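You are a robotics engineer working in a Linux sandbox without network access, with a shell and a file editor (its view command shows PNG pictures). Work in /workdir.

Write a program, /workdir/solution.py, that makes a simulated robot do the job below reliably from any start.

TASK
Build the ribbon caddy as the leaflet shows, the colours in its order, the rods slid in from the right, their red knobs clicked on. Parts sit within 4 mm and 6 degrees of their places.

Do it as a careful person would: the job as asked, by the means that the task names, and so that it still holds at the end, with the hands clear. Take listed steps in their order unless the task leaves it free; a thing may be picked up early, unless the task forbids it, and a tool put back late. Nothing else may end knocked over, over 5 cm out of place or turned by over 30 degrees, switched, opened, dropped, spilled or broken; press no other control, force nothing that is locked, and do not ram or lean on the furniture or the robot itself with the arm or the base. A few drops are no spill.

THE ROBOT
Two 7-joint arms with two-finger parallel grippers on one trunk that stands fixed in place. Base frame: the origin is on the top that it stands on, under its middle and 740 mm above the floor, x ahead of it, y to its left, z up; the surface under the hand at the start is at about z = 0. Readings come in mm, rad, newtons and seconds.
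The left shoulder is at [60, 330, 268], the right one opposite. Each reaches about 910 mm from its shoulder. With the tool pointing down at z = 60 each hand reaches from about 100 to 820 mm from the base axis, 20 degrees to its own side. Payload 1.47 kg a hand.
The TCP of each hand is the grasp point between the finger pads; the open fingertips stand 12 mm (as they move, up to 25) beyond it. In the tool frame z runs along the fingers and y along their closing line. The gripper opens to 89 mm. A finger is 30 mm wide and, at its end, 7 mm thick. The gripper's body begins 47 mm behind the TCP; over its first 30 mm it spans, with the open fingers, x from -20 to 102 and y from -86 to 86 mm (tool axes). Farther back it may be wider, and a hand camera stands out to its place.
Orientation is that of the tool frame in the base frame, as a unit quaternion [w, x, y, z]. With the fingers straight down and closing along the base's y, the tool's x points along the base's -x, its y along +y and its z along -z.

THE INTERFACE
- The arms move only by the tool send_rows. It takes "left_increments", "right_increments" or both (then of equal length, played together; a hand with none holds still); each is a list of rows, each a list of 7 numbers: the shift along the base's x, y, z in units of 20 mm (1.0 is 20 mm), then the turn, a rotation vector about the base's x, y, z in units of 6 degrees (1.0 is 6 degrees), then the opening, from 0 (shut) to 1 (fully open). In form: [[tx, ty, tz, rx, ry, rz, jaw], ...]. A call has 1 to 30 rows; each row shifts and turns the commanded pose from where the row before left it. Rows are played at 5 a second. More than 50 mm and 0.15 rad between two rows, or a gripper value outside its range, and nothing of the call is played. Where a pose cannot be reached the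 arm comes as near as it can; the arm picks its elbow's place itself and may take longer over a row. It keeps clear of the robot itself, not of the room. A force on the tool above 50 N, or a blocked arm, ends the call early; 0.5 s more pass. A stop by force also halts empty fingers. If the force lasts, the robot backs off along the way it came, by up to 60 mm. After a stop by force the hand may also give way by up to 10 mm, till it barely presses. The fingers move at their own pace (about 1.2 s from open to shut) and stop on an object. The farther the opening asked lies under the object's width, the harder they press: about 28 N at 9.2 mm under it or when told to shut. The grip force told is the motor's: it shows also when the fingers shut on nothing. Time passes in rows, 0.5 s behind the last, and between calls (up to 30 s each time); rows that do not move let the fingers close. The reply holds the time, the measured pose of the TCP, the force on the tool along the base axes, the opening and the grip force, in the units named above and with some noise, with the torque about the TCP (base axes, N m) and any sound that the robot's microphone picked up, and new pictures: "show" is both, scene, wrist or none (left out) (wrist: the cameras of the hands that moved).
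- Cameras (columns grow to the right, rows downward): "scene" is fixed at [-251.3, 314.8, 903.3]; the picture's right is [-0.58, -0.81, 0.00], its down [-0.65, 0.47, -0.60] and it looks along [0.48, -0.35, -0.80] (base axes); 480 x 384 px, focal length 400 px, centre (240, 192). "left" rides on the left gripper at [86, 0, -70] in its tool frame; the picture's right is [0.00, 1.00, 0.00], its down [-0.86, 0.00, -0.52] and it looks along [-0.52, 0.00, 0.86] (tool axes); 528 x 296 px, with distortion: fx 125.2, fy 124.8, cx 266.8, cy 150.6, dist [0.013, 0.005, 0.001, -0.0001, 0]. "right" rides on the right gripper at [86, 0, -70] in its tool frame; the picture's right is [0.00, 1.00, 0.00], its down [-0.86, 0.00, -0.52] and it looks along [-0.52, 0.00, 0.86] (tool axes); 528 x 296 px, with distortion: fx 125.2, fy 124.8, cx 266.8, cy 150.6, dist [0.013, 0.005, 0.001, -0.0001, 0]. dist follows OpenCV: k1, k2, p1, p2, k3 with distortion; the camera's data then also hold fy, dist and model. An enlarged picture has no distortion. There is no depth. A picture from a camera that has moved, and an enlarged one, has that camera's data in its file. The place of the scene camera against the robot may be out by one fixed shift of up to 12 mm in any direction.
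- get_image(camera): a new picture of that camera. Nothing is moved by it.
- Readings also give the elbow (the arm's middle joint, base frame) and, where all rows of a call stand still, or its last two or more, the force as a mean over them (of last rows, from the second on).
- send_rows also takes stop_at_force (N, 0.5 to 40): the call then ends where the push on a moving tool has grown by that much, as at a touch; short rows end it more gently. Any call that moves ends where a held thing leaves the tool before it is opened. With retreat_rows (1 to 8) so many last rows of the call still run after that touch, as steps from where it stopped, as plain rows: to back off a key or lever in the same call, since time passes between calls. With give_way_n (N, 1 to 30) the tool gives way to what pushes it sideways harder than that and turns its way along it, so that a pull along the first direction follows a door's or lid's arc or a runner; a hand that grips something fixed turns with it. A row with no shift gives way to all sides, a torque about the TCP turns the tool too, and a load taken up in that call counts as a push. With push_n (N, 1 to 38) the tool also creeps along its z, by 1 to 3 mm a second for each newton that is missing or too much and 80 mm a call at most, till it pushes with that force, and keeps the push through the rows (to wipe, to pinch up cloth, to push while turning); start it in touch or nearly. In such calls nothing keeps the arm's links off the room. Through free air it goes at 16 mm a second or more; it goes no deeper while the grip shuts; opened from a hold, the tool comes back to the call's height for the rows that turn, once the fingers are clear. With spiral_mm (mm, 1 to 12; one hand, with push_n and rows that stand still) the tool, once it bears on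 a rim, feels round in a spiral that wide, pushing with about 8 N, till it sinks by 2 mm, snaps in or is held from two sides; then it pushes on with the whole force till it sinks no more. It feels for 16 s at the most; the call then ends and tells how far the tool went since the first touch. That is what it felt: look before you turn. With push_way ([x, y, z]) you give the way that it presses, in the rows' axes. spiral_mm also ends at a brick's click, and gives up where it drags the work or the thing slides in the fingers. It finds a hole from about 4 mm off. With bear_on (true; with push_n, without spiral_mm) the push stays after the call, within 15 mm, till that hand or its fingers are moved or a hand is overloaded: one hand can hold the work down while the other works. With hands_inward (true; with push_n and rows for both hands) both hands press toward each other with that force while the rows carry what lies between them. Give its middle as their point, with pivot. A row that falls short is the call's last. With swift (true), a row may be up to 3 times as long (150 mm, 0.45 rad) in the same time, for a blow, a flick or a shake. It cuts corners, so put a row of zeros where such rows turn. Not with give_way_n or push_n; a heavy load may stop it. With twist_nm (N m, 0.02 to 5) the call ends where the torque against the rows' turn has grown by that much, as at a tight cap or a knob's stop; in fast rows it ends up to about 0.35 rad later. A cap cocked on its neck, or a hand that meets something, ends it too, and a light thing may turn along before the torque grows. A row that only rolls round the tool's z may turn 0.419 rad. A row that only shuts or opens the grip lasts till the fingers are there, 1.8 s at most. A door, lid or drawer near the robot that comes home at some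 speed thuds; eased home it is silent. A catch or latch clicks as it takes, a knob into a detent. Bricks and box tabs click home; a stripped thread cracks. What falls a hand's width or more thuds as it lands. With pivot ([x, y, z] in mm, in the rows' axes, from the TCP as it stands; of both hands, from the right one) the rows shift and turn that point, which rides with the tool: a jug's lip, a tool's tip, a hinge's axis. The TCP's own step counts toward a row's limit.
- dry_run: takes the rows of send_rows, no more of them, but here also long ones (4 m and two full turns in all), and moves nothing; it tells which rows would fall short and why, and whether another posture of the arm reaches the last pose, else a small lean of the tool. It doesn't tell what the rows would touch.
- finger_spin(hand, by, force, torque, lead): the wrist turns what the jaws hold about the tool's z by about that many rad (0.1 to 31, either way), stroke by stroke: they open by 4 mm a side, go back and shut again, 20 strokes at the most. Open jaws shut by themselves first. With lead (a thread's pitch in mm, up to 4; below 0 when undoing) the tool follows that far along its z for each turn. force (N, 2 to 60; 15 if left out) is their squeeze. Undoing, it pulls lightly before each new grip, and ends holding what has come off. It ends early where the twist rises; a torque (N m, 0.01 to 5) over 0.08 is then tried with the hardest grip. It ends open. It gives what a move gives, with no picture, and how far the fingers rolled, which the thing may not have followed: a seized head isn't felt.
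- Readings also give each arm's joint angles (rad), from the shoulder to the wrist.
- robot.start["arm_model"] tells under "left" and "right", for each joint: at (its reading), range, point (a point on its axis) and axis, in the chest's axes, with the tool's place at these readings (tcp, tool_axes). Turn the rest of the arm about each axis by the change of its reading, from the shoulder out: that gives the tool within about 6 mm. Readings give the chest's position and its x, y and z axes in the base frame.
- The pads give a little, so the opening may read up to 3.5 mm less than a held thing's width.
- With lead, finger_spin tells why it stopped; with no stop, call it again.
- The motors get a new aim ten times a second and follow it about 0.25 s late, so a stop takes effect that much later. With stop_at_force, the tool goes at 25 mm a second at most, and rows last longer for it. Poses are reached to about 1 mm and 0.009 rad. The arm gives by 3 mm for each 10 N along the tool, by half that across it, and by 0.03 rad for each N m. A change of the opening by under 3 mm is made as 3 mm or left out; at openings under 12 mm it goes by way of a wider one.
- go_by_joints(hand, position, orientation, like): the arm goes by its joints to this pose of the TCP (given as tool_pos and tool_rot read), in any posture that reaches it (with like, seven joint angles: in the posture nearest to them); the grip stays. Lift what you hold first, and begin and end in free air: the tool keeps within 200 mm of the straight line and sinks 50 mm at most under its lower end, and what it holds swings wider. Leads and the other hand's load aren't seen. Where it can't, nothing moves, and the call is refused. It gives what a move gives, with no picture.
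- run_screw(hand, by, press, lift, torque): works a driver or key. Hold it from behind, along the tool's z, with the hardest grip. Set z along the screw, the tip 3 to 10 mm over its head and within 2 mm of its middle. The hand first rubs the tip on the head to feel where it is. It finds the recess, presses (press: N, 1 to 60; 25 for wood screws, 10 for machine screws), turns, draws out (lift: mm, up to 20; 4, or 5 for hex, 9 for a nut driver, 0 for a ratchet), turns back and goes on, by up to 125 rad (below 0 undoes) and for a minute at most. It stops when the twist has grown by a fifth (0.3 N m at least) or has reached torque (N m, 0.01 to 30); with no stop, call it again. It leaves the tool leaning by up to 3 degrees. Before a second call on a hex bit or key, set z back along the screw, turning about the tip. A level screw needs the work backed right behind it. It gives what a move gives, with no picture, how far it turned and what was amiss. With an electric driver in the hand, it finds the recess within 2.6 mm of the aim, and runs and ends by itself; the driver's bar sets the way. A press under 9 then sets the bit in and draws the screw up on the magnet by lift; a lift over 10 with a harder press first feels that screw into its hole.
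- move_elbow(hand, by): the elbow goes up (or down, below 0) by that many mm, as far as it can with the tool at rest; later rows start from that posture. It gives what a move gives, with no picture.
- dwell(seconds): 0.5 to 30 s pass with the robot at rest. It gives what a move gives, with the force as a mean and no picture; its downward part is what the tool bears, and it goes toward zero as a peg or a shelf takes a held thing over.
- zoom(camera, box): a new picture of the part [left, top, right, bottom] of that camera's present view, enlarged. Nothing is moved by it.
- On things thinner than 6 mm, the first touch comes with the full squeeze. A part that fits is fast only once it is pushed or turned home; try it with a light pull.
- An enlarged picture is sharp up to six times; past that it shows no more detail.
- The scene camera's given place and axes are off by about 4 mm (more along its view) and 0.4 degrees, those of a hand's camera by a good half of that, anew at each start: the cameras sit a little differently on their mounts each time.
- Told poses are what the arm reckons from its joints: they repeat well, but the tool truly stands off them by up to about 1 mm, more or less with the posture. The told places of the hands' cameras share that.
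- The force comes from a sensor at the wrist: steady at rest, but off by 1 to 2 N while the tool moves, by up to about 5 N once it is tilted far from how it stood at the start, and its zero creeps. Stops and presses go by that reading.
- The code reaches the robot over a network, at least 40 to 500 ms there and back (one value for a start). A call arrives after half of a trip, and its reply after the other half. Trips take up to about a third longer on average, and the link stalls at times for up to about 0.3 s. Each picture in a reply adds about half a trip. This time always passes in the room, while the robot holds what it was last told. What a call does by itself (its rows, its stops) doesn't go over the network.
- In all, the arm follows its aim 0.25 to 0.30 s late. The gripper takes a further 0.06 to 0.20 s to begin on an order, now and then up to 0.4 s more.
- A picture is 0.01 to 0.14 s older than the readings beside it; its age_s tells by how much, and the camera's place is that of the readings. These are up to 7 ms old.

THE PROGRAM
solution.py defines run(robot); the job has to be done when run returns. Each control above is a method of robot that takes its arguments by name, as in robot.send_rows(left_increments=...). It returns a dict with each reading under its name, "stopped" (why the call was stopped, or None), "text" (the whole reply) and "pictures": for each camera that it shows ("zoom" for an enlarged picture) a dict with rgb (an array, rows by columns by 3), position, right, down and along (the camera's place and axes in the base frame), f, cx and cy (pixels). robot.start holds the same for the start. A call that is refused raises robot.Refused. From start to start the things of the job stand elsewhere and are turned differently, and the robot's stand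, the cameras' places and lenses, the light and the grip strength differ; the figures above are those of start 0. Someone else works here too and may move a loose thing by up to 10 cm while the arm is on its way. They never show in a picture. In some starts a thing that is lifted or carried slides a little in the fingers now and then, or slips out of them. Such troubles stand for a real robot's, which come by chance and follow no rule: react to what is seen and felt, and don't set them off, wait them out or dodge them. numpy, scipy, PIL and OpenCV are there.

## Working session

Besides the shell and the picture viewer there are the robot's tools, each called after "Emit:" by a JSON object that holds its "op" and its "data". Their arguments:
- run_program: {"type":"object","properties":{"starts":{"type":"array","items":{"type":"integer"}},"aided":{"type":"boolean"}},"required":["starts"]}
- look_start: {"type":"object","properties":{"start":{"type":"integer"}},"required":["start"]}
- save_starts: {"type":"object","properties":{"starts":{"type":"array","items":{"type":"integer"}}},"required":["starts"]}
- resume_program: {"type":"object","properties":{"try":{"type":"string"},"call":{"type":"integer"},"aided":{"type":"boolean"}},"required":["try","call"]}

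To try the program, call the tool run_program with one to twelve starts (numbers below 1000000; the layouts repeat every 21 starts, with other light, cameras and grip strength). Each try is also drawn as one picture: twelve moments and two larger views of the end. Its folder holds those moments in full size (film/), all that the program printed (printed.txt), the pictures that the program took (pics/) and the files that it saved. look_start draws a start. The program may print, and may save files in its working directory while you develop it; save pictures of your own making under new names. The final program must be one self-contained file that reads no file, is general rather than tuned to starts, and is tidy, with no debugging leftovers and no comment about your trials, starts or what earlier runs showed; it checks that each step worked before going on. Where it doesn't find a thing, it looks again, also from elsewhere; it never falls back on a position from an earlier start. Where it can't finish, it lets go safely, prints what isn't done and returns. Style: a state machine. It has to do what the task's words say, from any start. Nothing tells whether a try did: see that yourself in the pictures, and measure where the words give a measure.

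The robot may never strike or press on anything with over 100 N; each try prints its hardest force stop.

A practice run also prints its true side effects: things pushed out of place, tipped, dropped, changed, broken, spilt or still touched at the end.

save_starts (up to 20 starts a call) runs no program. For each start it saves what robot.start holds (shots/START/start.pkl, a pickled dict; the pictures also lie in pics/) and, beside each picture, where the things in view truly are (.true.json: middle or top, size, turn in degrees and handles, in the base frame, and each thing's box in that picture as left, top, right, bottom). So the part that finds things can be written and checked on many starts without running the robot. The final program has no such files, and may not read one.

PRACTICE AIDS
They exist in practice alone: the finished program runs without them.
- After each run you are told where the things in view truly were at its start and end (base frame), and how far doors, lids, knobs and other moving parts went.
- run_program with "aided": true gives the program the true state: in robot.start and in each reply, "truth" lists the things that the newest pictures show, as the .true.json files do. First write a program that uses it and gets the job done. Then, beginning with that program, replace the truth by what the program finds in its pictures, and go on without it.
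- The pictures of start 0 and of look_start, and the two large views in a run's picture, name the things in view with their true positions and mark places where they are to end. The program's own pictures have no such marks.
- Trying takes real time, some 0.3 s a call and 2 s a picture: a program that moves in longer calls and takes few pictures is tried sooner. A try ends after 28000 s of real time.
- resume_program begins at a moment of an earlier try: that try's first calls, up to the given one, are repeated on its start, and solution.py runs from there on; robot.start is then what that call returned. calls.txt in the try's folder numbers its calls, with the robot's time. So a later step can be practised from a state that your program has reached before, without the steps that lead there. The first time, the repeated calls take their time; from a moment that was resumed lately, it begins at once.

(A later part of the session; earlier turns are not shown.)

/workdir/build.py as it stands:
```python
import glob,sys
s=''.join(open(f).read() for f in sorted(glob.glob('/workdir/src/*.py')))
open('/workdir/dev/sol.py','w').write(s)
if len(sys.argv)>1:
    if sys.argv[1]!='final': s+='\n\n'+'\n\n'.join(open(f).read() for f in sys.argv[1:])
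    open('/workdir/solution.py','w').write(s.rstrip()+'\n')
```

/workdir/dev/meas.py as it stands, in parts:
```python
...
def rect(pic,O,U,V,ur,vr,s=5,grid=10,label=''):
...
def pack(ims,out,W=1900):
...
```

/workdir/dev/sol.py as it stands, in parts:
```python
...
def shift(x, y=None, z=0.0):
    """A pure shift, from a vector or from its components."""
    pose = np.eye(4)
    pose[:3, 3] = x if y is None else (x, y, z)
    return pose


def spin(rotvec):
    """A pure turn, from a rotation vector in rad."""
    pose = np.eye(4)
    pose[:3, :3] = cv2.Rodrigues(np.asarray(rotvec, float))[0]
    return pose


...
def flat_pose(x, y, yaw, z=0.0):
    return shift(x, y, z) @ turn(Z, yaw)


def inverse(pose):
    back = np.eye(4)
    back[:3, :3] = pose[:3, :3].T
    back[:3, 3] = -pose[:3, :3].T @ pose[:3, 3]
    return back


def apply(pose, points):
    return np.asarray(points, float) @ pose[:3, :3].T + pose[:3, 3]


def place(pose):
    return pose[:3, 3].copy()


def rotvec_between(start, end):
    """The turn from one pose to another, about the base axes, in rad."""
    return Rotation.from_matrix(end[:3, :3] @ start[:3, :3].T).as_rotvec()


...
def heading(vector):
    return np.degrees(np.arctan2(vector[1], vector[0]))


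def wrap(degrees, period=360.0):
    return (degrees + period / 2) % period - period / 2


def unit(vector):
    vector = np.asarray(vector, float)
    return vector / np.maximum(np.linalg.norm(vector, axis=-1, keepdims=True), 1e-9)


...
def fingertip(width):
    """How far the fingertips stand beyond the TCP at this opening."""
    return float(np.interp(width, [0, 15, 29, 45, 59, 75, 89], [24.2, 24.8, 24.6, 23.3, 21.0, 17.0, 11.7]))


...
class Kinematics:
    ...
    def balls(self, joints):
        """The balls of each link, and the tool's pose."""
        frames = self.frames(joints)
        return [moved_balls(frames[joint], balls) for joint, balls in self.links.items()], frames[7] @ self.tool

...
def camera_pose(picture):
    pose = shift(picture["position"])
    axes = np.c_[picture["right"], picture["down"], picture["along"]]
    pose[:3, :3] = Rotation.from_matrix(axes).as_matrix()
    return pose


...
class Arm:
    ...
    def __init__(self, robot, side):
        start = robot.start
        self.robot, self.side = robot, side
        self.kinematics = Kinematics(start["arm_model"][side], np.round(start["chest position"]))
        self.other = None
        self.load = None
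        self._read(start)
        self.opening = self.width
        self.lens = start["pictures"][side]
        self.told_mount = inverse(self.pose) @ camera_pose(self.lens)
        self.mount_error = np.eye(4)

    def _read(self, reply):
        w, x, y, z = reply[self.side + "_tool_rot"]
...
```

View /tmp/a.png

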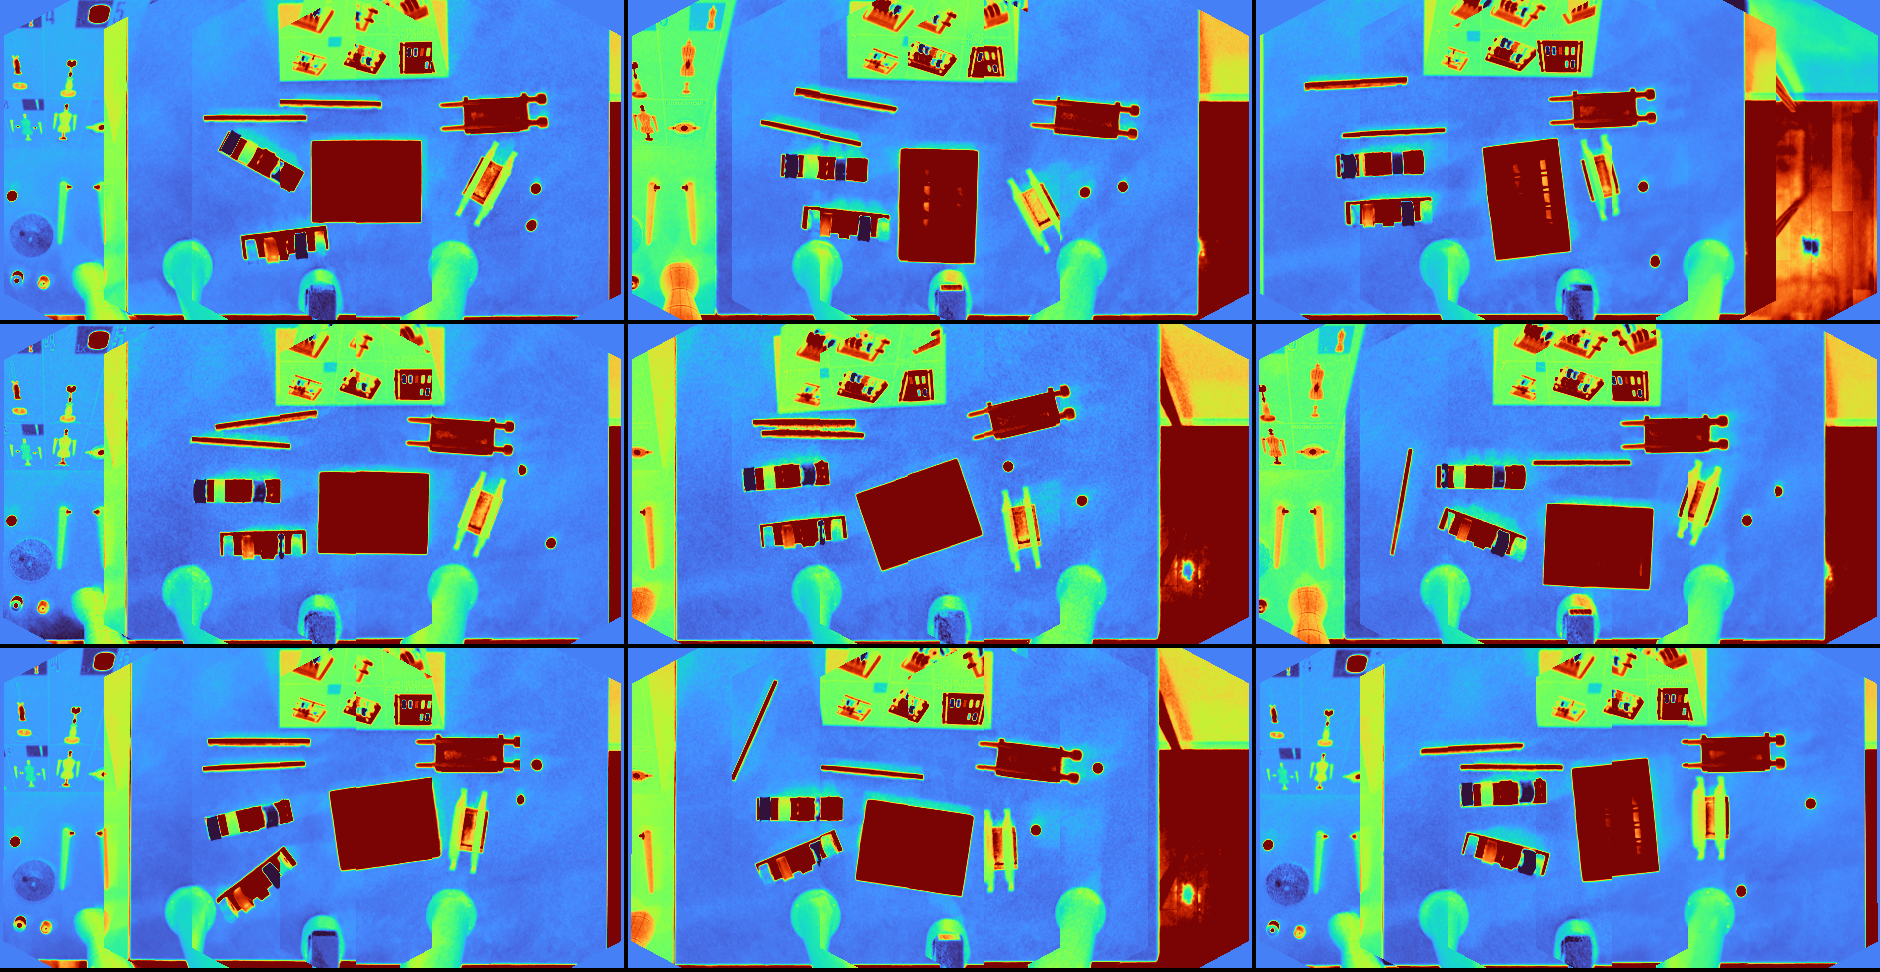

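```bash
cd /workdir; cat > src/30_shapes.py <<'E'
# ---------------------------------------------------------------------------
# Shapes: unions of convex solids
# ---------------------------------------------------------------------------

def block(xs, ys, zs):
    return np.array(list(itertools.product(xs, ys, zs)), float)


def plate(outline, half):
    """A convex outline of (y, z) points, given thickness along x."""
    return np.array([(x, y, z) for y, z in outline for x in (-half, half)], float)


def lathe(profile, sides=32):
    """A convex profile of (x, radius) points, turned about x."""
    angles = np.linspace(0, 2 * np.pi, sides, endpoint=False)
    return np.array([(x, radius * np.cos(a), radius * np.sin(a)) for x, radius in profile for a in angles])


class Shape:
    """Convex solids, with points along their edges for fitting and boxes for keeping clear."""

    def __init__(self, solids, spacing=4.0):
        self.corners = np.vstack(solids)
        self.low, self.high = self.corners.min(0), self.corners.max(0)
        self.middle = (self.low + self.high) / 2
        self.radius = np.linalg.norm(self.corners - self.middle, axis=1).max()
        self.boxes = np.array([(solid.min(0), solid.max(0)) for solid in solids])
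        self.planes, edges = [], []
        for solid in solids:
            hull = ConvexHull(solid)
            self.planes.append(np.unique(hull.equations.round(6), axis=0))
            edges += self._edge_points(hull, spacing)
        self.points, self.tangents, self.first_faces, self.second_faces = np.array(edges).transpose(1, 0, 2)

    @staticmethod
    def _edge_points(hull, spacing):
        edges = []
        for face, neighbours in enumerate(hull.neighbors):
            for corner, neighbour in enumerate(neighbours):
                normals = hull.equations[[face, neighbour], :3]
                if face < neighbour and normals[0] @ normals[1] < 0.99999:
                    start, end = hull.points[np.delete(hull.simplices[face], corner)]
                    count = max(1, round(np.linalg.norm(end - start) / spacing))
                    edges += [(start + (end - start) * (k + 0.5) / count, unit(end - start), *normals)
                              for k in range(count)]
        return edges

    def hit(self, eye, points):
        """At what share of the way from the eye to each point the line of sight enters the shape, or infinity."""
        rays = points - eye
        share = np.full(len(points), np.inf)
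        near = np.linalg.norm(np.cross(unit(rays), self.middle - eye), axis=1) < self.radius
        for planes in self.planes if near.any() else ():
            slope = rays[near] @ planes[:, :3].T + 1e-12
            cross = -(planes[:, :3] @ eye + planes[:, 3]) / slope
            enter, leave = np.where(slope < 0, cross, 0).max(1), np.where(slope > 0, cross, np.inf).min(1)
            share[near] = np.minimum(share[near], np.where(enter < leave, enter, np.inf))
        return share

    def gaps(self, points):
        """How far each point is from the nearest box, below zero inside one."""
        beyond = np.maximum(self.boxes[:, 0] - points[:, None], points[:, None] - self.boxes[:, 1])
        return (np.linalg.norm(np.maximum(beyond, 0), axis=2) + np.minimum(beyond.max(2), 0)).min(1)


def gripper_shape(width):
    """What the gripper hides from a camera, a little enlarged, in the tool frame."""
    tip, inner = fingertip(width), width / 2 - 1.5
    solids = [np.vstack([block((-24, 33), (-54, 54), (-46,)), block((-45, 45), (-54, 54), (-290,))])]
    for side in (-1, 1):
        solids += [block((-18, 18), (side * inner, side * (inner + 10)), (tip + 1.5, tip - 42)),
                   block((-13, 13), (side * inner, side * (inner + 17)), (tip - 7, tip - 42)),
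                   np.vstack([block((-18, 18), (side * inner, side * (inner + 20)), (tip - 39,)),
                              block((-18, 18), (side * 5, side * (58 + 0.37 * width)), (tip - 70,))])]
    return Shape(solids + [block((74, 114), (-18, 18), (-105, -82))], 500)


def panel_solids():
    arch = [(68.6, 30), (66.5, 41), (62, 55), (48, 66), (24, 68)]
    solids = [plate([(side * y, z) for y, z in arch for side in (-1, 1)], 6),
              plate([(side * y, z) for y, z in ((72.5, 0), (74, 1.5), (74, 29.5), (72.5, 31)) for side in (-1, 1)], 6)]
    for side in (-1, 1):
        solids += [block((-6, 6), (side * 70, side * 94), (12, 23)),
                   plate([(side * y, z) for y, z in ((85, 20), (85, 29.5), (86.5, 31), (94, 31), (94, 20))], 6)]
    return solids


# Each part is drawn as it sits in the caddy: x to the right, y to the back, z up.
BASE = Shape([block((-133, 133), (-95, 95), (0, 20)), block((-93, 93), (11, 65), (19, 39)),
              block((-93, 93), (-65, -11), (19, 39))], 6)
PANEL = Shape(panel_solids(), 3)
REEL = Shape([lathe([(-11, 27), (-9, 27)], 48), lathe([(-10, 25), (10, 25)], 48), lathe([(9, 27), (11, 27)], 48)])
ROD = Shape([lathe([(-245, 3), (-238, 4.75), (1, 4.75)], 24), lathe([(0, 12), (15, 12), (20, 9)], 24)], 3)
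KNOB = Shape([lathe([(0, 10), (-3, 12), (-17, 12), (-22, 8.5)])], 2)
BAR = Shape([block((-128, 128), (-5, 5), (8, 24))]
            + [block(xs, (-5, 5), (0, 9)) for xs in ((-128, -115.7), (-102.3, 102.3), (115.7, 128))], 3)


class Thing:
    """Something of known shape and colour, with the pose where it is believed to be."""

    def __init__(self, name, shape, colour=None, pose=None):
        self.name, self.shape, self.colour, self.pose = name, shape, colour, pose

    def corners(self):
        return apply(self.pose, block(*zip(self.shape.low, self.shape.high)))

    def middle(self):
        return apply(self.pose, self.shape.middle)

    def hit(self, eye, points):
        back = inverse(self.pose)
        return self.shape.hit(apply(back, eye), apply(back, points))

    def gap(self, balls):
        """The least room between these balls and the thing."""
        return float((self.shape.gaps(apply(inverse(self.pose), balls[:, :3])) - balls[:, 3]).min())


E
cat > src/40_view.py <<'E'
# ---------------------------------------------------------------------------
# Pictures: colours, outlines and the fitting of poses
# ---------------------------------------------------------------------------

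# A colour is told by its tint (log red over blue, log green over the two), once the camera's cast is taken
# out, and by its log brightness over the table's.
TABLE_TINT = np.array([-0.1, 0.0])
# name: tint, (least, most) share of that tint, tolerance across it, (least, most) brightness
COLOURS = {
    "table": ((-0.10, 0.00), (0.1, 1.8), 0.06, (-0.8, 0.8)),
    "cream": ((0.11, 0.01), (0.3, 2.2), 0.06, (-1.1, 1.0)),
    "beech": ((0.43, 0.05), (0.6, 1.5), 0.05, (-0.5, 1.0)),
    "oak": ((0.75, 0.01), (0.5, 1.6), 0.10, (-1.6, 0.8)),
    "walnut": ((0.54, -0.03), (0.4, 1.5), 0.07, (-2.2, -0.2)),
    "label": ((0.90, -0.50), (0.4, 1.6), 0.16, (-2.2, 0.6)),
    "red": ((1.04, -0.57), (0.55, 1.6), 0.17, (-1.6, 0.8)),
    "orange": ((1.43, 0.10), (0.75, 1.5), 0.14, (-0.9, 0.9)),
    "yellow": ((1.46, 0.52), (0.5, 1.5), 0.17, (-1.2, 0.9)),
    "green": ((-0.06, 0.60), (0.5, 1.8), 0.22, (-1.8, 0.6)),
    "teal": ((-1.00, 0.49), (0.4, 1.6), 0.20, (-1.8, 0.6)),
    "blue": ((-0.90, -0.13), (0.5, 1.6), 0.16, (-1.8, 0.6)),
    "purple": ((-0.22, -0.55), (0.5, 1.7), 0.18, (-1.8, 0.6)),
    "pink": ((0.31, -0.32), (0.5, 1.6), 0.11, (-1.0, 0.9)),
    "white": ((0.09, 0.01), (0.2, 2.6), 0.08, (-0.9, 1.0)),
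    "black": ((0.02, 0.00), (-9.0, 9.0), 0.12, (-4.0, -0.65)),
}


def tints(rgb):
    level = np.log(np.asarray(rgb, np.float32) + 6)
    red, green, blue = np.moveaxis(level, -1, 0)
    return np.stack([red - blue, green - (red + blue) / 2, level.max(-1)], -1)


def table_tint(rgb):
    """The tint and brightness of the table, which is the bluest of the pale things in a picture."""
    values = tints(cv2.blur(rgb, (3, 3))[::3, ::3]).reshape(-1, 3)
    pale = (np.abs(values[:, 0]) < 0.6) & (np.abs(values[:, 1]) < 0.15) & (values[:, 2] > np.log(60))
    values = values[pale] if pale.sum() > 50 else values
    least, most = np.percentile(values[:, 0], [8, 40])
    return np.median(values[(values[:, 0] >= least) & (values[:, 0] <= most)], axis=0)


def within(value, least, most, softness):
    return np.clip(0.5 + np.minimum(value - least, most - value) / softness, 0, 1)


def camera_pose(picture):
    pose = shift(picture["position"])
    axes = np.c_[picture["right"], picture["down"], picture["along"]]
    pose[:3, :3] = Rotation.from_matrix(axes).as_matrix()
    return pose


class View:
    """An enlarged picture from a hand's camera, with the grippers as they stood."""

    def __init__(self, picture, arm):
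        self.arm, self.rgb = arm, np.ascontiguousarray(picture["rgb"])
        self.smooth = cv2.GaussianBlur(self.rgb.astype(np.float32), (0, 0), 0.7)
        self.focal, self.centre = picture["f"], np.array([picture["cx"], picture["cy"]]) - 0.5
        self.told_camera = camera_pose(picture)
        self.brightness = table_tint(self.rgb)[2]
        self.grippers = [Thing("gripper", gripper_shape(one.width), pose=one.pose) for one in (arm, arm.other)]

    @property
    def camera(self):
        return self.told_camera @ self.arm.mount_error

    def project(self, points):
        """Pixels and depths of points; those behind the camera land far outside the picture."""
        local = apply(inverse(self.camera), points)
        depth = np.maximum(local[..., 2], 1e-3)
        return self.focal * local[..., :2] / depth[..., None] + self.centre, depth

    def rays(self, pixels):
        return np.c_[(pixels - self.centre) / self.focal, np.ones(len(pixels))] @ self.camera[:3, :3].T

    def shows(self, pixels, border=0):
        return ((pixels >= border) & (pixels <= np.array(self.rgb.shape[1::-1]) - 1 - border)).all(-1)

    def sample(self, pixels):
        """The colours at a two-dimensional array of pixels."""
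        pixels = np.clip(pixels, -10, 2000).astype(np.float32)
        return cv2.remap(self.smooth, pixels, None, cv2.INTER_LINEAR, borderMode=cv2.BORDER_REPLICATE)

    def likeness(self, rgb, colour):
        """From 0 to 1: how well these values of the picture agree with the colour."""
        tint, (least, most), across, (darkest, brightest) = COLOURS[colour]
        values = tints(rgb)
        seen = values[..., :2] - (self.arm.table_tint - TABLE_TINT)
        way, strength = unit(tint), np.linalg.norm(tint)
        return (within(seen @ way, least * strength, most * strength, 0.04 + 0.2 * strength)
                * within(seen @ (-way[1], way[0]), -across, across, 0.6 * across)
                * within(values[..., 2] - self.brightness, darkest, brightest, 0.25))

    def unhidden(self, points, things):
        """Which points no gripper and none of the things hides."""
        free = np.ones(len(points), bool)
        for thing in self.grippers + list(things):
            free &= thing.hit(place(self.camera), points) > 0.995
        return free

    def outline(self, thing, others):
        """Points of the thing's outline that should show here, with their pixels, outward normals and mm a pixel."""
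        shape, eye = thing.shape, place(self.camera)
        sight = shape.points - apply(inverse(thing.pose), eye)
        rim = ((shape.first_faces * sight).sum(1) < 0) != ((shape.second_faces * sight).sum(1) < 0)
        outward = unit(np.cross(shape.tangents[rim], sight[rim]))
        outward *= np.sign((outward * (shape.first_faces + shape.second_faces)[rim]).sum(1))[:, None]
        points, outward = apply(thing.pose, shape.points[rim]), outward @ thing.pose[:3, :3].T
        pixels, depth = self.project(points)
        along = unit(self.project(points + shape.tangents[rim] @ thing.pose[:3, :3].T)[0] - pixels)
        normals = along[:, ::-1] * (1, -1)
        normals *= np.sign((normals * (self.project(points + outward)[0] - pixels)).sum(1))[:, None]
        keep = self.shows(pixels, 4) & np.isinf(thing.hit(eye, points + 0.3 * outward))
        keep &= np.isinf(thing.hit(eye, points + 1.5 * outward))
        for side in (-1.0, 1.0):
            keep[keep] = self.unhidden((points + side * outward)[keep], others)
        return points[keep], pixels[keep], normals[keep], depth[keep] / self.focal

    def edges(self, pixels, normals, reach, colour):
        """How far out along each normal the colour ends, within reach, in pixels; NaN where it does not."""
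        span = int(min(reach.max(), 60)) + 5
        steps = np.arange(-span, span + 0.1, 0.5)
        lines = pixels[:, None] + steps[None, :, None] * normals[:, None]
        along = (normals[:, ::-1] * (1, -1))[:, None]
        profile = np.mean([self.sample(lines + k * along) for k in (-1.5, 0, 1.5)], axis=0)
        like = ndimage.uniform_filter1d(self.likeness(profile, colour), 3, axis=1)
        slope = np.linalg.norm(ndimage.gaussian_filter1d(profile, 1.5, axis=1, order=1), axis=2)
        before, after = np.roll(slope, 1, 1), np.roll(slope, -1, 1)
        score = np.roll(like, 5, 1) * (1.25 - np.roll(like, -5, 1)) * np.sqrt(np.maximum(slope - 0.5, 0))
        score *= (slope >= before) & (slope > after) & (np.abs(steps) <= np.minimum(reach, span - 4)[:, None])
        best = (np.arange(len(pixels)), (score * (1 - 0.5 * (steps / reach[:, None]) ** 2)).argmax(1))
        fine = 0.25 * (after - before)[best] / np.maximum((2 * slope - before - after)[best], 1e-6)
        return np.where(score[best] > 0.25, steps[best[1]] + fine, np.nan)


class Match:
    """A thing's outline in one view, each point paired with the plane of sight through the edge found for it."""

    def __init__(self, view, thing, others, reach):
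        self.view, self.thing = view, thing
        points, pixels, normals, scale = view.outline(thing, [other for other in others if other is not thing])
        self.expected = len(points)
        out = view.edges(pixels, normals, np.maximum(reach / scale, 2.0), thing.colour) if len(points) else scale
        found = np.isfinite(out)
        pixels, normals = (pixels + out[:, None] * normals)[found], normals[found]
        planes = unit(np.cross(view.rays(pixels), view.rays(pixels + normals[:, ::-1] * (1, -1))))
        self.points = apply(inverse(thing.pose), points[found])
        self.planes = planes @ view.camera[:3, :3]
        self.noise = 0.1 + 0.5 * scale[found]

    def misses(self):
        """The points and the planes' normals in the base frame, and how far each point is off its plane."""
        points, planes = apply(self.thing.pose, self.points), self.planes @ self.view.camera[:3, :3].T
        return points, planes, ((points - place(self.view.camera)) * planes).sum(1)


def twist_pose(twist):
    return shift(twist[:3]) @ spin(np.radians(twist[3:]))


def twist_slopes(frame, points, planes):
    """How the misses grow with shifts along and turns about the axes of a frame."""
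    axes = frame[:3, :3]
    return np.c_[planes @ axes, np.radians(np.cross(points - place(frame), planes) @ axes)]


MOUNT_DOUBT = (1.5, 1.5, 2.0, 0.2, 0.2, 0.2)


def fit(doubts, views, others=(), reach=6.0, mounts=()):
    """Move things till their outlines lie on the edges in the views.

    doubts tells for each thing how far it may be out, along and about its own axes through its middle. The
    camera mounts of the arms in mounts are corrected as well. Gives for each thing the share of its outline
    that was found where it now stands.
    """
    unknowns = list(doubts) + list(mounts)
    columns = {one: slice(6 * k, 6 * k + 6) for k, one in enumerate(unknowns)}
    spread = np.concatenate([doubts.get(one, MOUNT_DOUBT) for one in unknowns]) + 1e-4
    total = np.zeros(len(spread))
    reaches = [reach] + [reach * 0.55 ** k for k in range(8) if reach * 0.55 ** k > 1.5] + [1.5]
    for width in reaches:
        matches = [Match(view, thing, others, width) for view in views for thing in doubts]
        for softness in (0.5 * width, 0.25 * width, 0.1 * width, 0.0):
            normal, pull = np.diag(spread ** -2.0), total / spread ** 2
            for match in matches:
                points, planes, miss = match.misses()
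                slopes = np.zeros((len(miss), len(spread)))
                frame = match.thing.pose @ shift(match.thing.shape.middle)
                slopes[:, columns[match.thing]] = twist_slopes(frame, points, planes)
                if match.view.arm in columns:
                    slopes[:, columns[match.view.arm]] = -twist_slopes(match.view.camera, points, planes)
                weight = 1 / (1 + (miss / (match.noise + softness)) ** 2) / (2 * match.noise) ** 2
                normal += slopes.T @ (weight[:, None] * slopes)
                pull += slopes.T @ (weight * miss)
            step = -np.linalg.solve(normal, pull)
            total += step
            for thing in doubts:
                middle = thing.shape.middle
                thing.pose = thing.pose @ shift(middle) @ twist_pose(step[columns[thing]]) @ shift(-middle)
            for arm in mounts:
                arm.mount_error = arm.mount_error @ twist_pose(step[columns[arm]])
    return {thing: sum((np.abs(m.misses()[2]) < 0.4 + 2 * m.noise).sum() for m in matches if m.thing is thing)
            / max(sum(m.expected for m in matches if m.thing is thing), 20) for thing in doubts}


E
python3 - <<'E'
s=open('/workdir/src/50_arm.py').read()
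s=s.replace("        self.mount_error = np.eye(4)\n","        self.mount_error = np.eye(4)\n        self.table_tint = TABLE_TINT\n")
open('/workdir/src/50_arm.py','w').write(s)
E
cat > dev/off.py <<'E'
import sys; sys.path.insert(0,'/workdir/dev')
from sol import *
import pickle,meas,time,glob
np.set_printoptions(precision=2,suppress=True,linewidth=220)
class FA:
    def __init__(s,side): s.side=side;s.mount_error=np.eye(4);s.pose=shift(0,0,3000);s.width=89;s.table_tint=TABLE_TINT
def load(path):
    o=pickle.load(open(path,'rb'));A={h:FA(h) for h in('left','right')};V={}
    for h,a in A.items():
        a.other=FA('x');a.table_tint=np.median([table_tint(v['pic']['rgb'])[:2] for k,v in o.items() if k[0]=='survey' and v['side']==h and abs(k[1])<450],0)
    for k,v in o.items():
        if k=='start': continue
        a=A[v['side']];a.pose=v['pose'];a.width=v['width'];V[k]=View(v['pic'],a);V[k].tool=v['pose'];V[k].width=v['width']
    return o,A,V
def draw(view,things,others=(),k=1.0,reach=2):
    im=cv2.resize(view.rgb[...,::-1],None,fx=k,fy=k,interpolation=cv2.INTER_CUBIC)
    for t in things:
        P,px,n,sc=view.outline(t,[o for o in others if o is not t])
        if not len(P): continue
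        out=view.edges(px,n,np.maximum(reach/sc,2),t.colour) if t.colour else sc*np.nan
        for p,nn,o,s in zip(px,n,out,sc):
            c=(255,0,255) if np.isnan(o) else (0,255,0) if abs(o*s)<0.3+0.5*s else (0,0,255)
            cv2.circle(im,tuple(np.round(((p+.5)*k-.5)*16).astype(int)),14,c,-1,cv2.LINE_AA,4)
    return im
def aspic(v):
    C=v.camera;return dict(rgb=v.rgb,position=C[:3,3],right=C[:3,0],down=C[:3,1],along=C[:3,2],f=v.focal,cx=v.centre[0]+.5,cy=v.centre[1]+.5)
def tw(T): return np.r_[T[:3,3],np.degrees(rotvec_between(np.eye(4),T))]
E
python3 build.py; cat > /tmp/t.py <<'E'
import sys; sys.path.insert(0,'dev')
from off import *
ims=[]
for s in (0,1,2,4,5,6,7,8,9):
    o,A,V=load(f'runs/007_start{s}/out.pkl')
    b=o['start']['truth'][0]
    for h in A:
      for kinds in (('cal',),('cal','corner')):
        A[h].mount_error=np.eye(4)
        base=Thing('b',BASE,'oak',flat_pose(*b['centre'][:2],b['yaw']))
        vs=[v for k,v in V.items() if k[0] in kinds and v.arm.side==h];t=time.time()
        q=fit({base:(5,5,0,0,0,3)},vs,reach=8,mounts=[A[h]])
        ms=[Match(v,base,(),1.5) for v in vs]
        print(s,h,len(vs),tw(A[h].mount_error),base.pose[:2,3]-b['centre'][:2],'%.2f'%wrap(heading(base.pose[:,0])-b['yaw']),'q%.2f'%q[base],'bias %.2f mad %.2f'%(np.median(np.concatenate([m.misses()[2] for m in ms])),np.median(np.abs(np.concatenate([m.misses()[2] for m in ms])))),'%.1fs'%(time.time()-t))
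      v=V['finger',h,12,0]
      ims.append(meas.rect(aspic(v),apply(v.tool,(15,0,0)),v.tool[:3,1],v.tool[:3,2],(-22,22),(10,32),7,5))
    if s==0: ims0=[draw(v,[base],k=1.15) for v in vs[:3]]
meas.pack(ims0+ims,'/tmp/a.png')
E
python3 /tmp/t.py
```

```text
0 left 5 [ 0.15 -1.07  5.07  0.02  0.01 -0.14] [-0.2  -0.12] 0.31 q1.00 bias 0.00 mad 0.08 0.1s
0 left 13 [ 0.03 -1.23  5.1  -0.    0.03 -0.13] [-0.16 -0.13] 0.30 q1.00 bias 0.01 mad 0.08 0.3s
0 right 5 [ 0.56 -2.45  7.97 -0.04  0.07 -0.28] [-0.9  -0.02] 0.38 q1.00 bias -0.02 mad 0.10 0.1s
0 right 13 [ 0.63 -2.75  7.93 -0.09  0.06 -0.28] [-0.91 -0.04] 0.38 q1.00 bias -0.01 mad 0.09 0.3s
1 left 5 [ 0.2  -2.71  1.83 -0.03  0.04  0.11] [-0.77  0.22] 0.23 q1.00 bias -0.00 mad 0.15 0.2s
1 left 13 [ 0.62 -2.9   1.95 -0.07 -0.03  0.12] [-0.79  0.22] 0.19 q1.00 bias 0.01 mad 0.12 0.3s
1 right 5 [ 1.32  0.41  6.83 -0.02  0.04  0.01] [-0.31  1.02] -0.03 q1.00 bias 0.02 mad 0.13 0.1s
1 right 13 [1.23 0.52 6.87 0.01 0.05 0.03] [-0.32  1.03] -0.04 q1.00 bias 0.01 mad 0.14 0.3s
2 left 5 [-0.48 -3.41  5.26 -0.02 -0.11 -0.01] [ 0.23 -0.17] -0.32 q0.99 bias 0.00 mad 0.11 0.1s
2 left 13 [-0.27 -3.34  5.39  0.01 -0.14 -0.01] [ 0.21 -0.2 ] -0.34 q1.00 bias 0.02 mad 0.11 0.2s
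2 right 5 [-0.52 -2.94  5.85  0.08  0.04  0.14] [-0.  1.] -0.21 q1.00 bias 0.01 mad 0.12 0.1s
2 right 13 [-0.55 -2.84  5.99  0.1   0.05  0.21] [0.05 1.02] -0.27 q1.00 bias 0.03 mad 0.12 0.2s
4 left 5 [ 1.49 -1.4   4.59 -0.16  0.11 -0.  ] [0.11 0.23] -0.28 q0.99 bias 0.01 mad 0.11 0.1s
4 left 13 [ 1.34 -1.66  4.66 -0.2   0.13  0.02] [0.1  0.25] -0.30 q0.99 bias 0.02 mad 0.09 0.2s
4 right 5 [-0.4  -0.89  3.81  0.01 -0.05  0.17] [-0.08  0.09] -0.32 q0.99 bias 0.00 mad 0.11 0.1s
4 right 13 [-0.23 -0.85  3.84  0.02 -0.07  0.18] [-0.07  0.07] -0.35 q0.99 bias -0.00 mad 0.11 0.2s
5 left 5 [ 0.12 -1.4   4.88  0.15  0.16  0.33] [-1.03 -0.01] -0.31 q0.98 bias 0.03 mad 0.13 0.1s
5 left 13 [ 0.1  -1.37  4.91  0.16  0.16  0.38] [-0.98  0.06] -0.37 q0.98 bias 0.02 mad 0.10 0.2s
5 right 5 [-2.73  0.08  4.15 -0.06  0.03  0.05] [-0.36  0.45] -0.36 q0.98 bias 0.01 mad 0.10 0.1s
5 right 13 [-2.79  0.16  4.23 -0.05  0.04  0.07] [-0.33  0.44] -0.37 q0.98 bias 0.02 mad 0.09 0.2s
6 left 5 [ 1.12 -2.86  2.6   0.24 -0.02  0.09] [-0.43  0.48] 0.19 q1.00 bias 0.02 mad 0.12 0.1s
6 left 13 [ 1.09 -3.17  2.55  0.2  -0.01  0.11] [-0.34  0.45] 0.16 q1.00 bias 0.02 mad 0.11 0.2s
6 right 5 [-1.73 -1.41  2.74  0.1  -0.04  0.08] [ 0.48 -0.71] 0.27 q1.00 bias 0.03 mad 0.13 0.1s
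6 right 13 [-1.61 -1.34  2.67  0.11 -0.05  0.09] [ 0.58 -0.79] 0.24 q1.00 bias 0.02 mad 0.12 0.3s
7 left 5 [-1.78 -3.36 -0.28  0.31 -0.07 -0.26] [ 0.39 -0.18] 0.43 q1.00 bias 0.01 mad 0.09 0.1s
7 left 13 [-1.99 -3.4  -0.2   0.32 -0.03 -0.22] [ 0.47 -0.21] 0.41 q1.00 bias 0.02 mad 0.10 0.2s
7 right 5 [-2.1  -3.97  2.99 -0.02  0.02 -0.33] [0.73 0.08] 0.39 q1.00 bias 0.01 mad 0.13 0.1s
7 right 13 [-2.1  -4.07  3.1  -0.03  0.02 -0.28] [0.89 0.08] 0.35 q1.00 bias 0.03 mad 0.11 0.2s
8 left 5 [ 0.28 -2.75  5.39 -0.15  0.26 -0.15] [0.15 0.04] -0.28 q1.00 bias 0.00 mad 0.13 0.1s
8 left 13 [-0.04 -2.9   5.5  -0.18  0.32 -0.19] [ 0.25 -0.05] -0.23 q1.00 bias -0.00 mad 0.12 0.2s
8 right 5 [ 0.25 -2.25  2.75 -0.04 -0.02  0.12] [-0.3   0.33] -0.31 q1.00 bias -0.01 mad 0.12 0.2s
8 right 13 [ 0.27 -2.56  2.81 -0.07 -0.02  0.12] [-0.21  0.32] -0.32 q1.00 bias 0.00 mad 0.11 0.3s
9 left 5 [ 1.65 -2.94  5.31 -0.15  0.24  0.01] [-0.58  0.05] -0.41 q1.00 bias -0.03 mad 0.14 0.1s
9 left 13 [ 2.04 -3.15  5.49 -0.16  0.18  0.02] [-0.56  0.07] -0.45 q1.00 bias -0.00 mad 0.12 0.2s
9 right 5 [ 1.97 -3.91  5.04 -0.16 -0.03  0.15] [-0.26 -0.31] -0.17 q1.00 bias -0.02 mad 0.15 0.1s
9 right 13 [ 2.33 -3.99  5.06 -0.15 -0.09  0.14] [-0.19 -0.31] -0.20 q1.00 bias 0.01 mad 0.12 0.2s
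```

View /tmp/a.png

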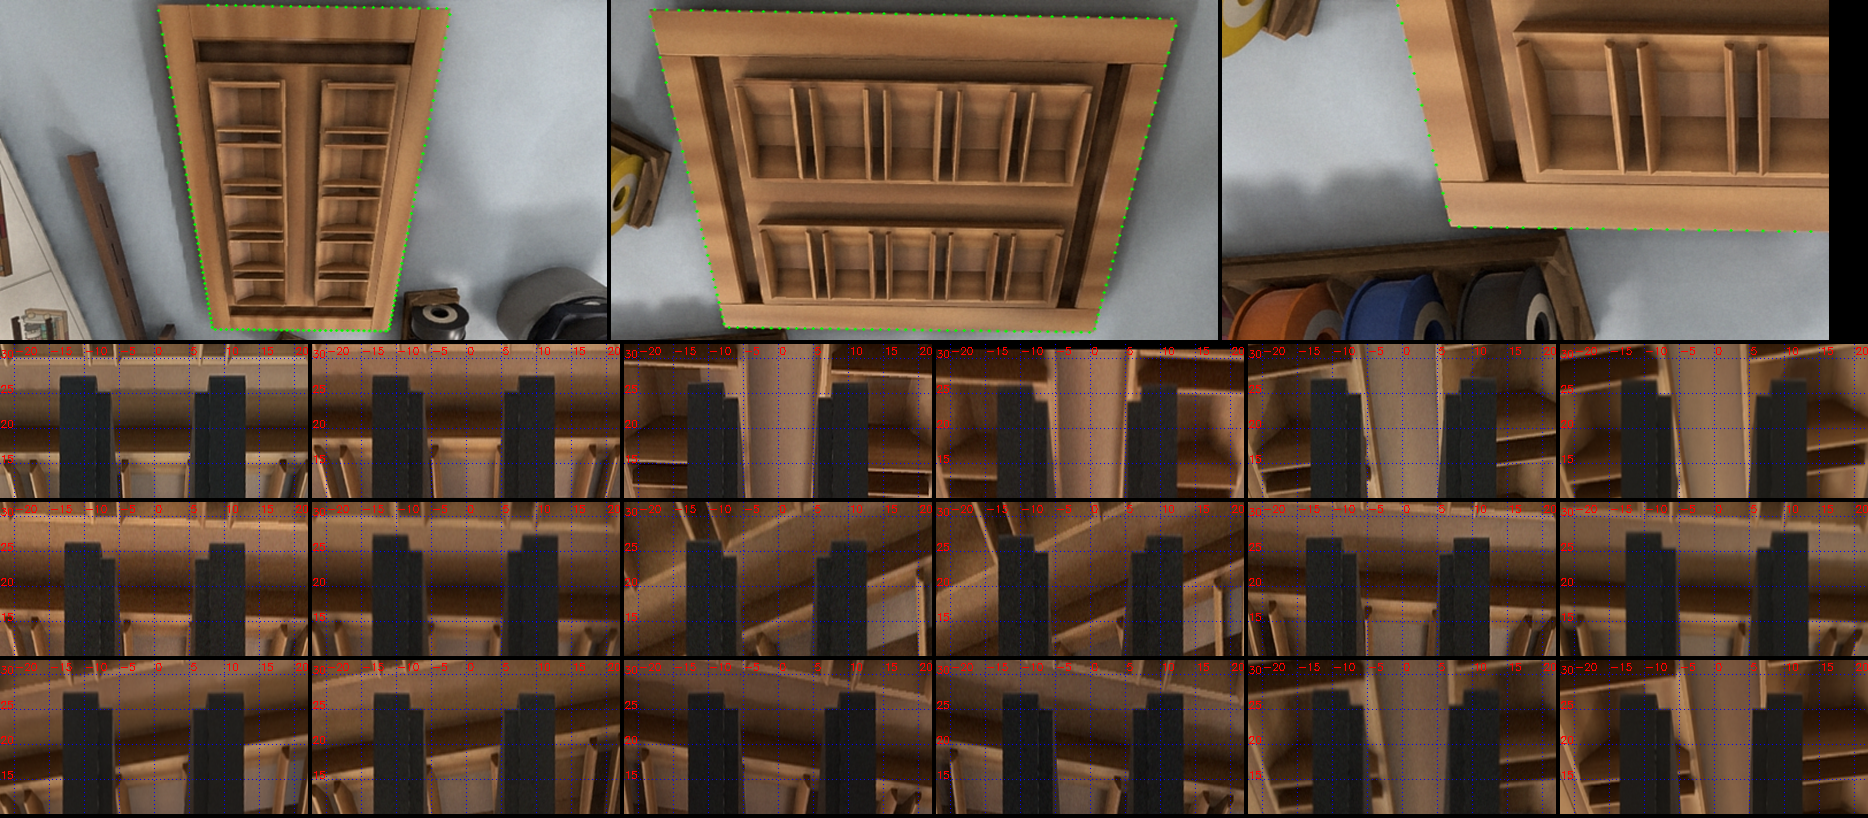

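```bash
cd /workdir; cat > /tmp/t.py <<'E'
import sys; sys.path.insert(0,'dev')
from off import *
import sol
sol.MOUNT_DOUBT=(10,10,10,.3,.3,.3)
R=[]
for s in (0,1,2,4,5,6,7,8,9):
    o,A,V=load(f'runs/007_start{s}/out.pkl')
    b=o['start']['truth'][0]
    for h in A:
        base=Thing('b',BASE,'oak',flat_pose(*b['centre'][:2],b['yaw']))
        vs=[v for k,v in V.items() if k[0] in ('cal','corner','survey') and v.arm.side==h]
        dim=np.array([133,95,20.])
        for it in range(4):
            base.shape=Shape([block((-dim[0],dim[0]),(-dim[1],dim[1]),(0,dim[2]))],4)
            q=fit({base:(5,5,0,0,0,3)},vs,reach=8 if it==0 else 3,mounts=[A[h]])
            J=[];r=[];w=[]
            for v in vs:
                m=Match(v,base,(),3);P,N,miss=m.misses();Nl=N@base.pose[:3,:3]
                J.append(np.c_[twist_slopes(base.pose,P,N)[:,[0,1,5]],-twist_slopes(v.camera,P,N),Nl*m.points/dim]);r.append(miss);w.append(1/m.noise/np.sqrt(1+(miss/m.noise)**2))
            J=np.vstack(J);r=np.concatenate(r);w=np.concatenate(w)
            d=-np.linalg.lstsq(J*w[:,None],r*w,rcond=None)[0];dim+=d[-3:]
        R.append(np.r_[dim,tw(A[h].mount_error)])
R=np.array(R);print(R.mean(0),R.std(0))
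E
python3 /tmp/t.py
```

```text
[132.86  94.82  20.29   0.03  -2.31   4.45  -0.02   0.03   0.02] [0.28 0.19 0.91 1.58 1.34 1.93 0.15 0.15 0.2 ]
```

```bash
cd /workdir; cat > /tmp/t.py <<'E'
import sys; sys.path.insert(0,'dev')
from off import *
import sol
sol.MOUNT_DOUBT=(10,10,10,.3,.3,.3)
ims=[]
for s in (0,1,2,4,5,6,7,8,9):
    o,A,V=load(f'runs/007_start{s}/out.pkl')
    T=o['start']['truth'];b=T[0]
    base=Thing('b',BASE,'oak',flat_pose(*b['centre'][:2],b['yaw']))
    vs=[v for k,v in V.items() if k[0] in ('cal','corner','survey')]
    q=fit({base:(5,5,0,0,0,3)},vs,reach=8,mounts=list(A.values()))
    r=[]
    for t in T:
        c=t['centre']
        if 'bar' in t['name']: p=Thing('b',BAR,'walnut',flat_pose(*c[:2],t['yaw']))
        elif 'panel' in t['name']: p=Thing('b',PANEL,'cream',flat_pose(*c[:2],t['yaw']+90,6))
        elif 'rod' in t['name']: p=Thing('b',ROD,'beech',flat_pose(*c[:2],t['yaw']+90,17)@shift(112,0,0))
        elif t is T[5]: p=Thing('b',REEL,'red',flat_pose(*c[:2],t['yaw']+90,31))
        else: continue
        z=p.pose[2,3];q=fit({p:(5,5,9,0,0,3)},vs,reach=6)
        r.append('%s %.1f q%.2f'%(t['name'][-5:],p.pose[2,3]-z,q[p]))
    print(s,r)
    if s in(0,1,2,4,5,6,7,8): ims.append(cv2.resize(V['leaflet'].rgb[...,::-1],None,fx=.88,fy=.88))
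meas.pack(ims,'/tmp/a.png')
E
python3 /tmp/t.py
```

```text
0 ['panel -2.8 q0.94', 'd bar -3.5 q0.85', 'panel -3.3 q0.94', 'd bar -3.5 q0.92', ' reel -4.0 q0.64', 'l rod -3.2 q0.98']
1 ['panel -3.2 q0.89', 'd bar -3.0 q0.91', 'panel -3.0 q0.86', 'd bar -3.1 q0.94', ' reel -4.2 q0.69', 'l rod -2.9 q0.96']
2 ['panel -3.8 q0.90', 'd bar -3.8 q0.96', 'panel -4.0 q0.72', 'd bar -4.3 q0.75', ' reel -3.5 q0.85', 'l rod -2.7 q0.94']
4 ['panel -3.1 q0.93', 'd bar -2.2 q0.94', 'panel -3.2 q0.86', 'd bar -2.3 q0.92', ' reel -4.5 q0.74', 'l rod -2.9 q0.95']
5 ['panel -3.2 q0.84', 'd bar -2.6 q0.92', 'panel -3.8 q0.85', 'd bar -3.1 q0.91', ' reel -5.4 q0.86', 'l rod -1.3 q0.96']
6 ['panel -4.2 q0.91', 'd bar -5.2 q0.89', 'panel -3.2 q0.83', 'd bar -5.0 q0.98', ' reel -3.6 q0.78', 'l rod -3.0 q0.95']
7 ['panel -3.4 q0.88', 'd bar -2.9 q0.90', 'panel -3.2 q0.73', 'd bar -3.4 q0.95', ' reel -4.2 q0.66', 'l rod -2.9 q0.97']
8 ['panel -3.2 q0.90', 'd bar -3.2 q0.92', 'panel -3.8 q0.81', 'd bar -4.1 q0.76', ' reel -5.7 q0.68', 'l rod -2.5 q0.97']
9 ['panel -3.8 q0.90', 'd bar -3.3 q0.67', 'panel -3.7 q0.75', 'd bar -3.1 q0.92', ' reel -3.2 q0.54', 'l rod -2.7 q0.97']
```

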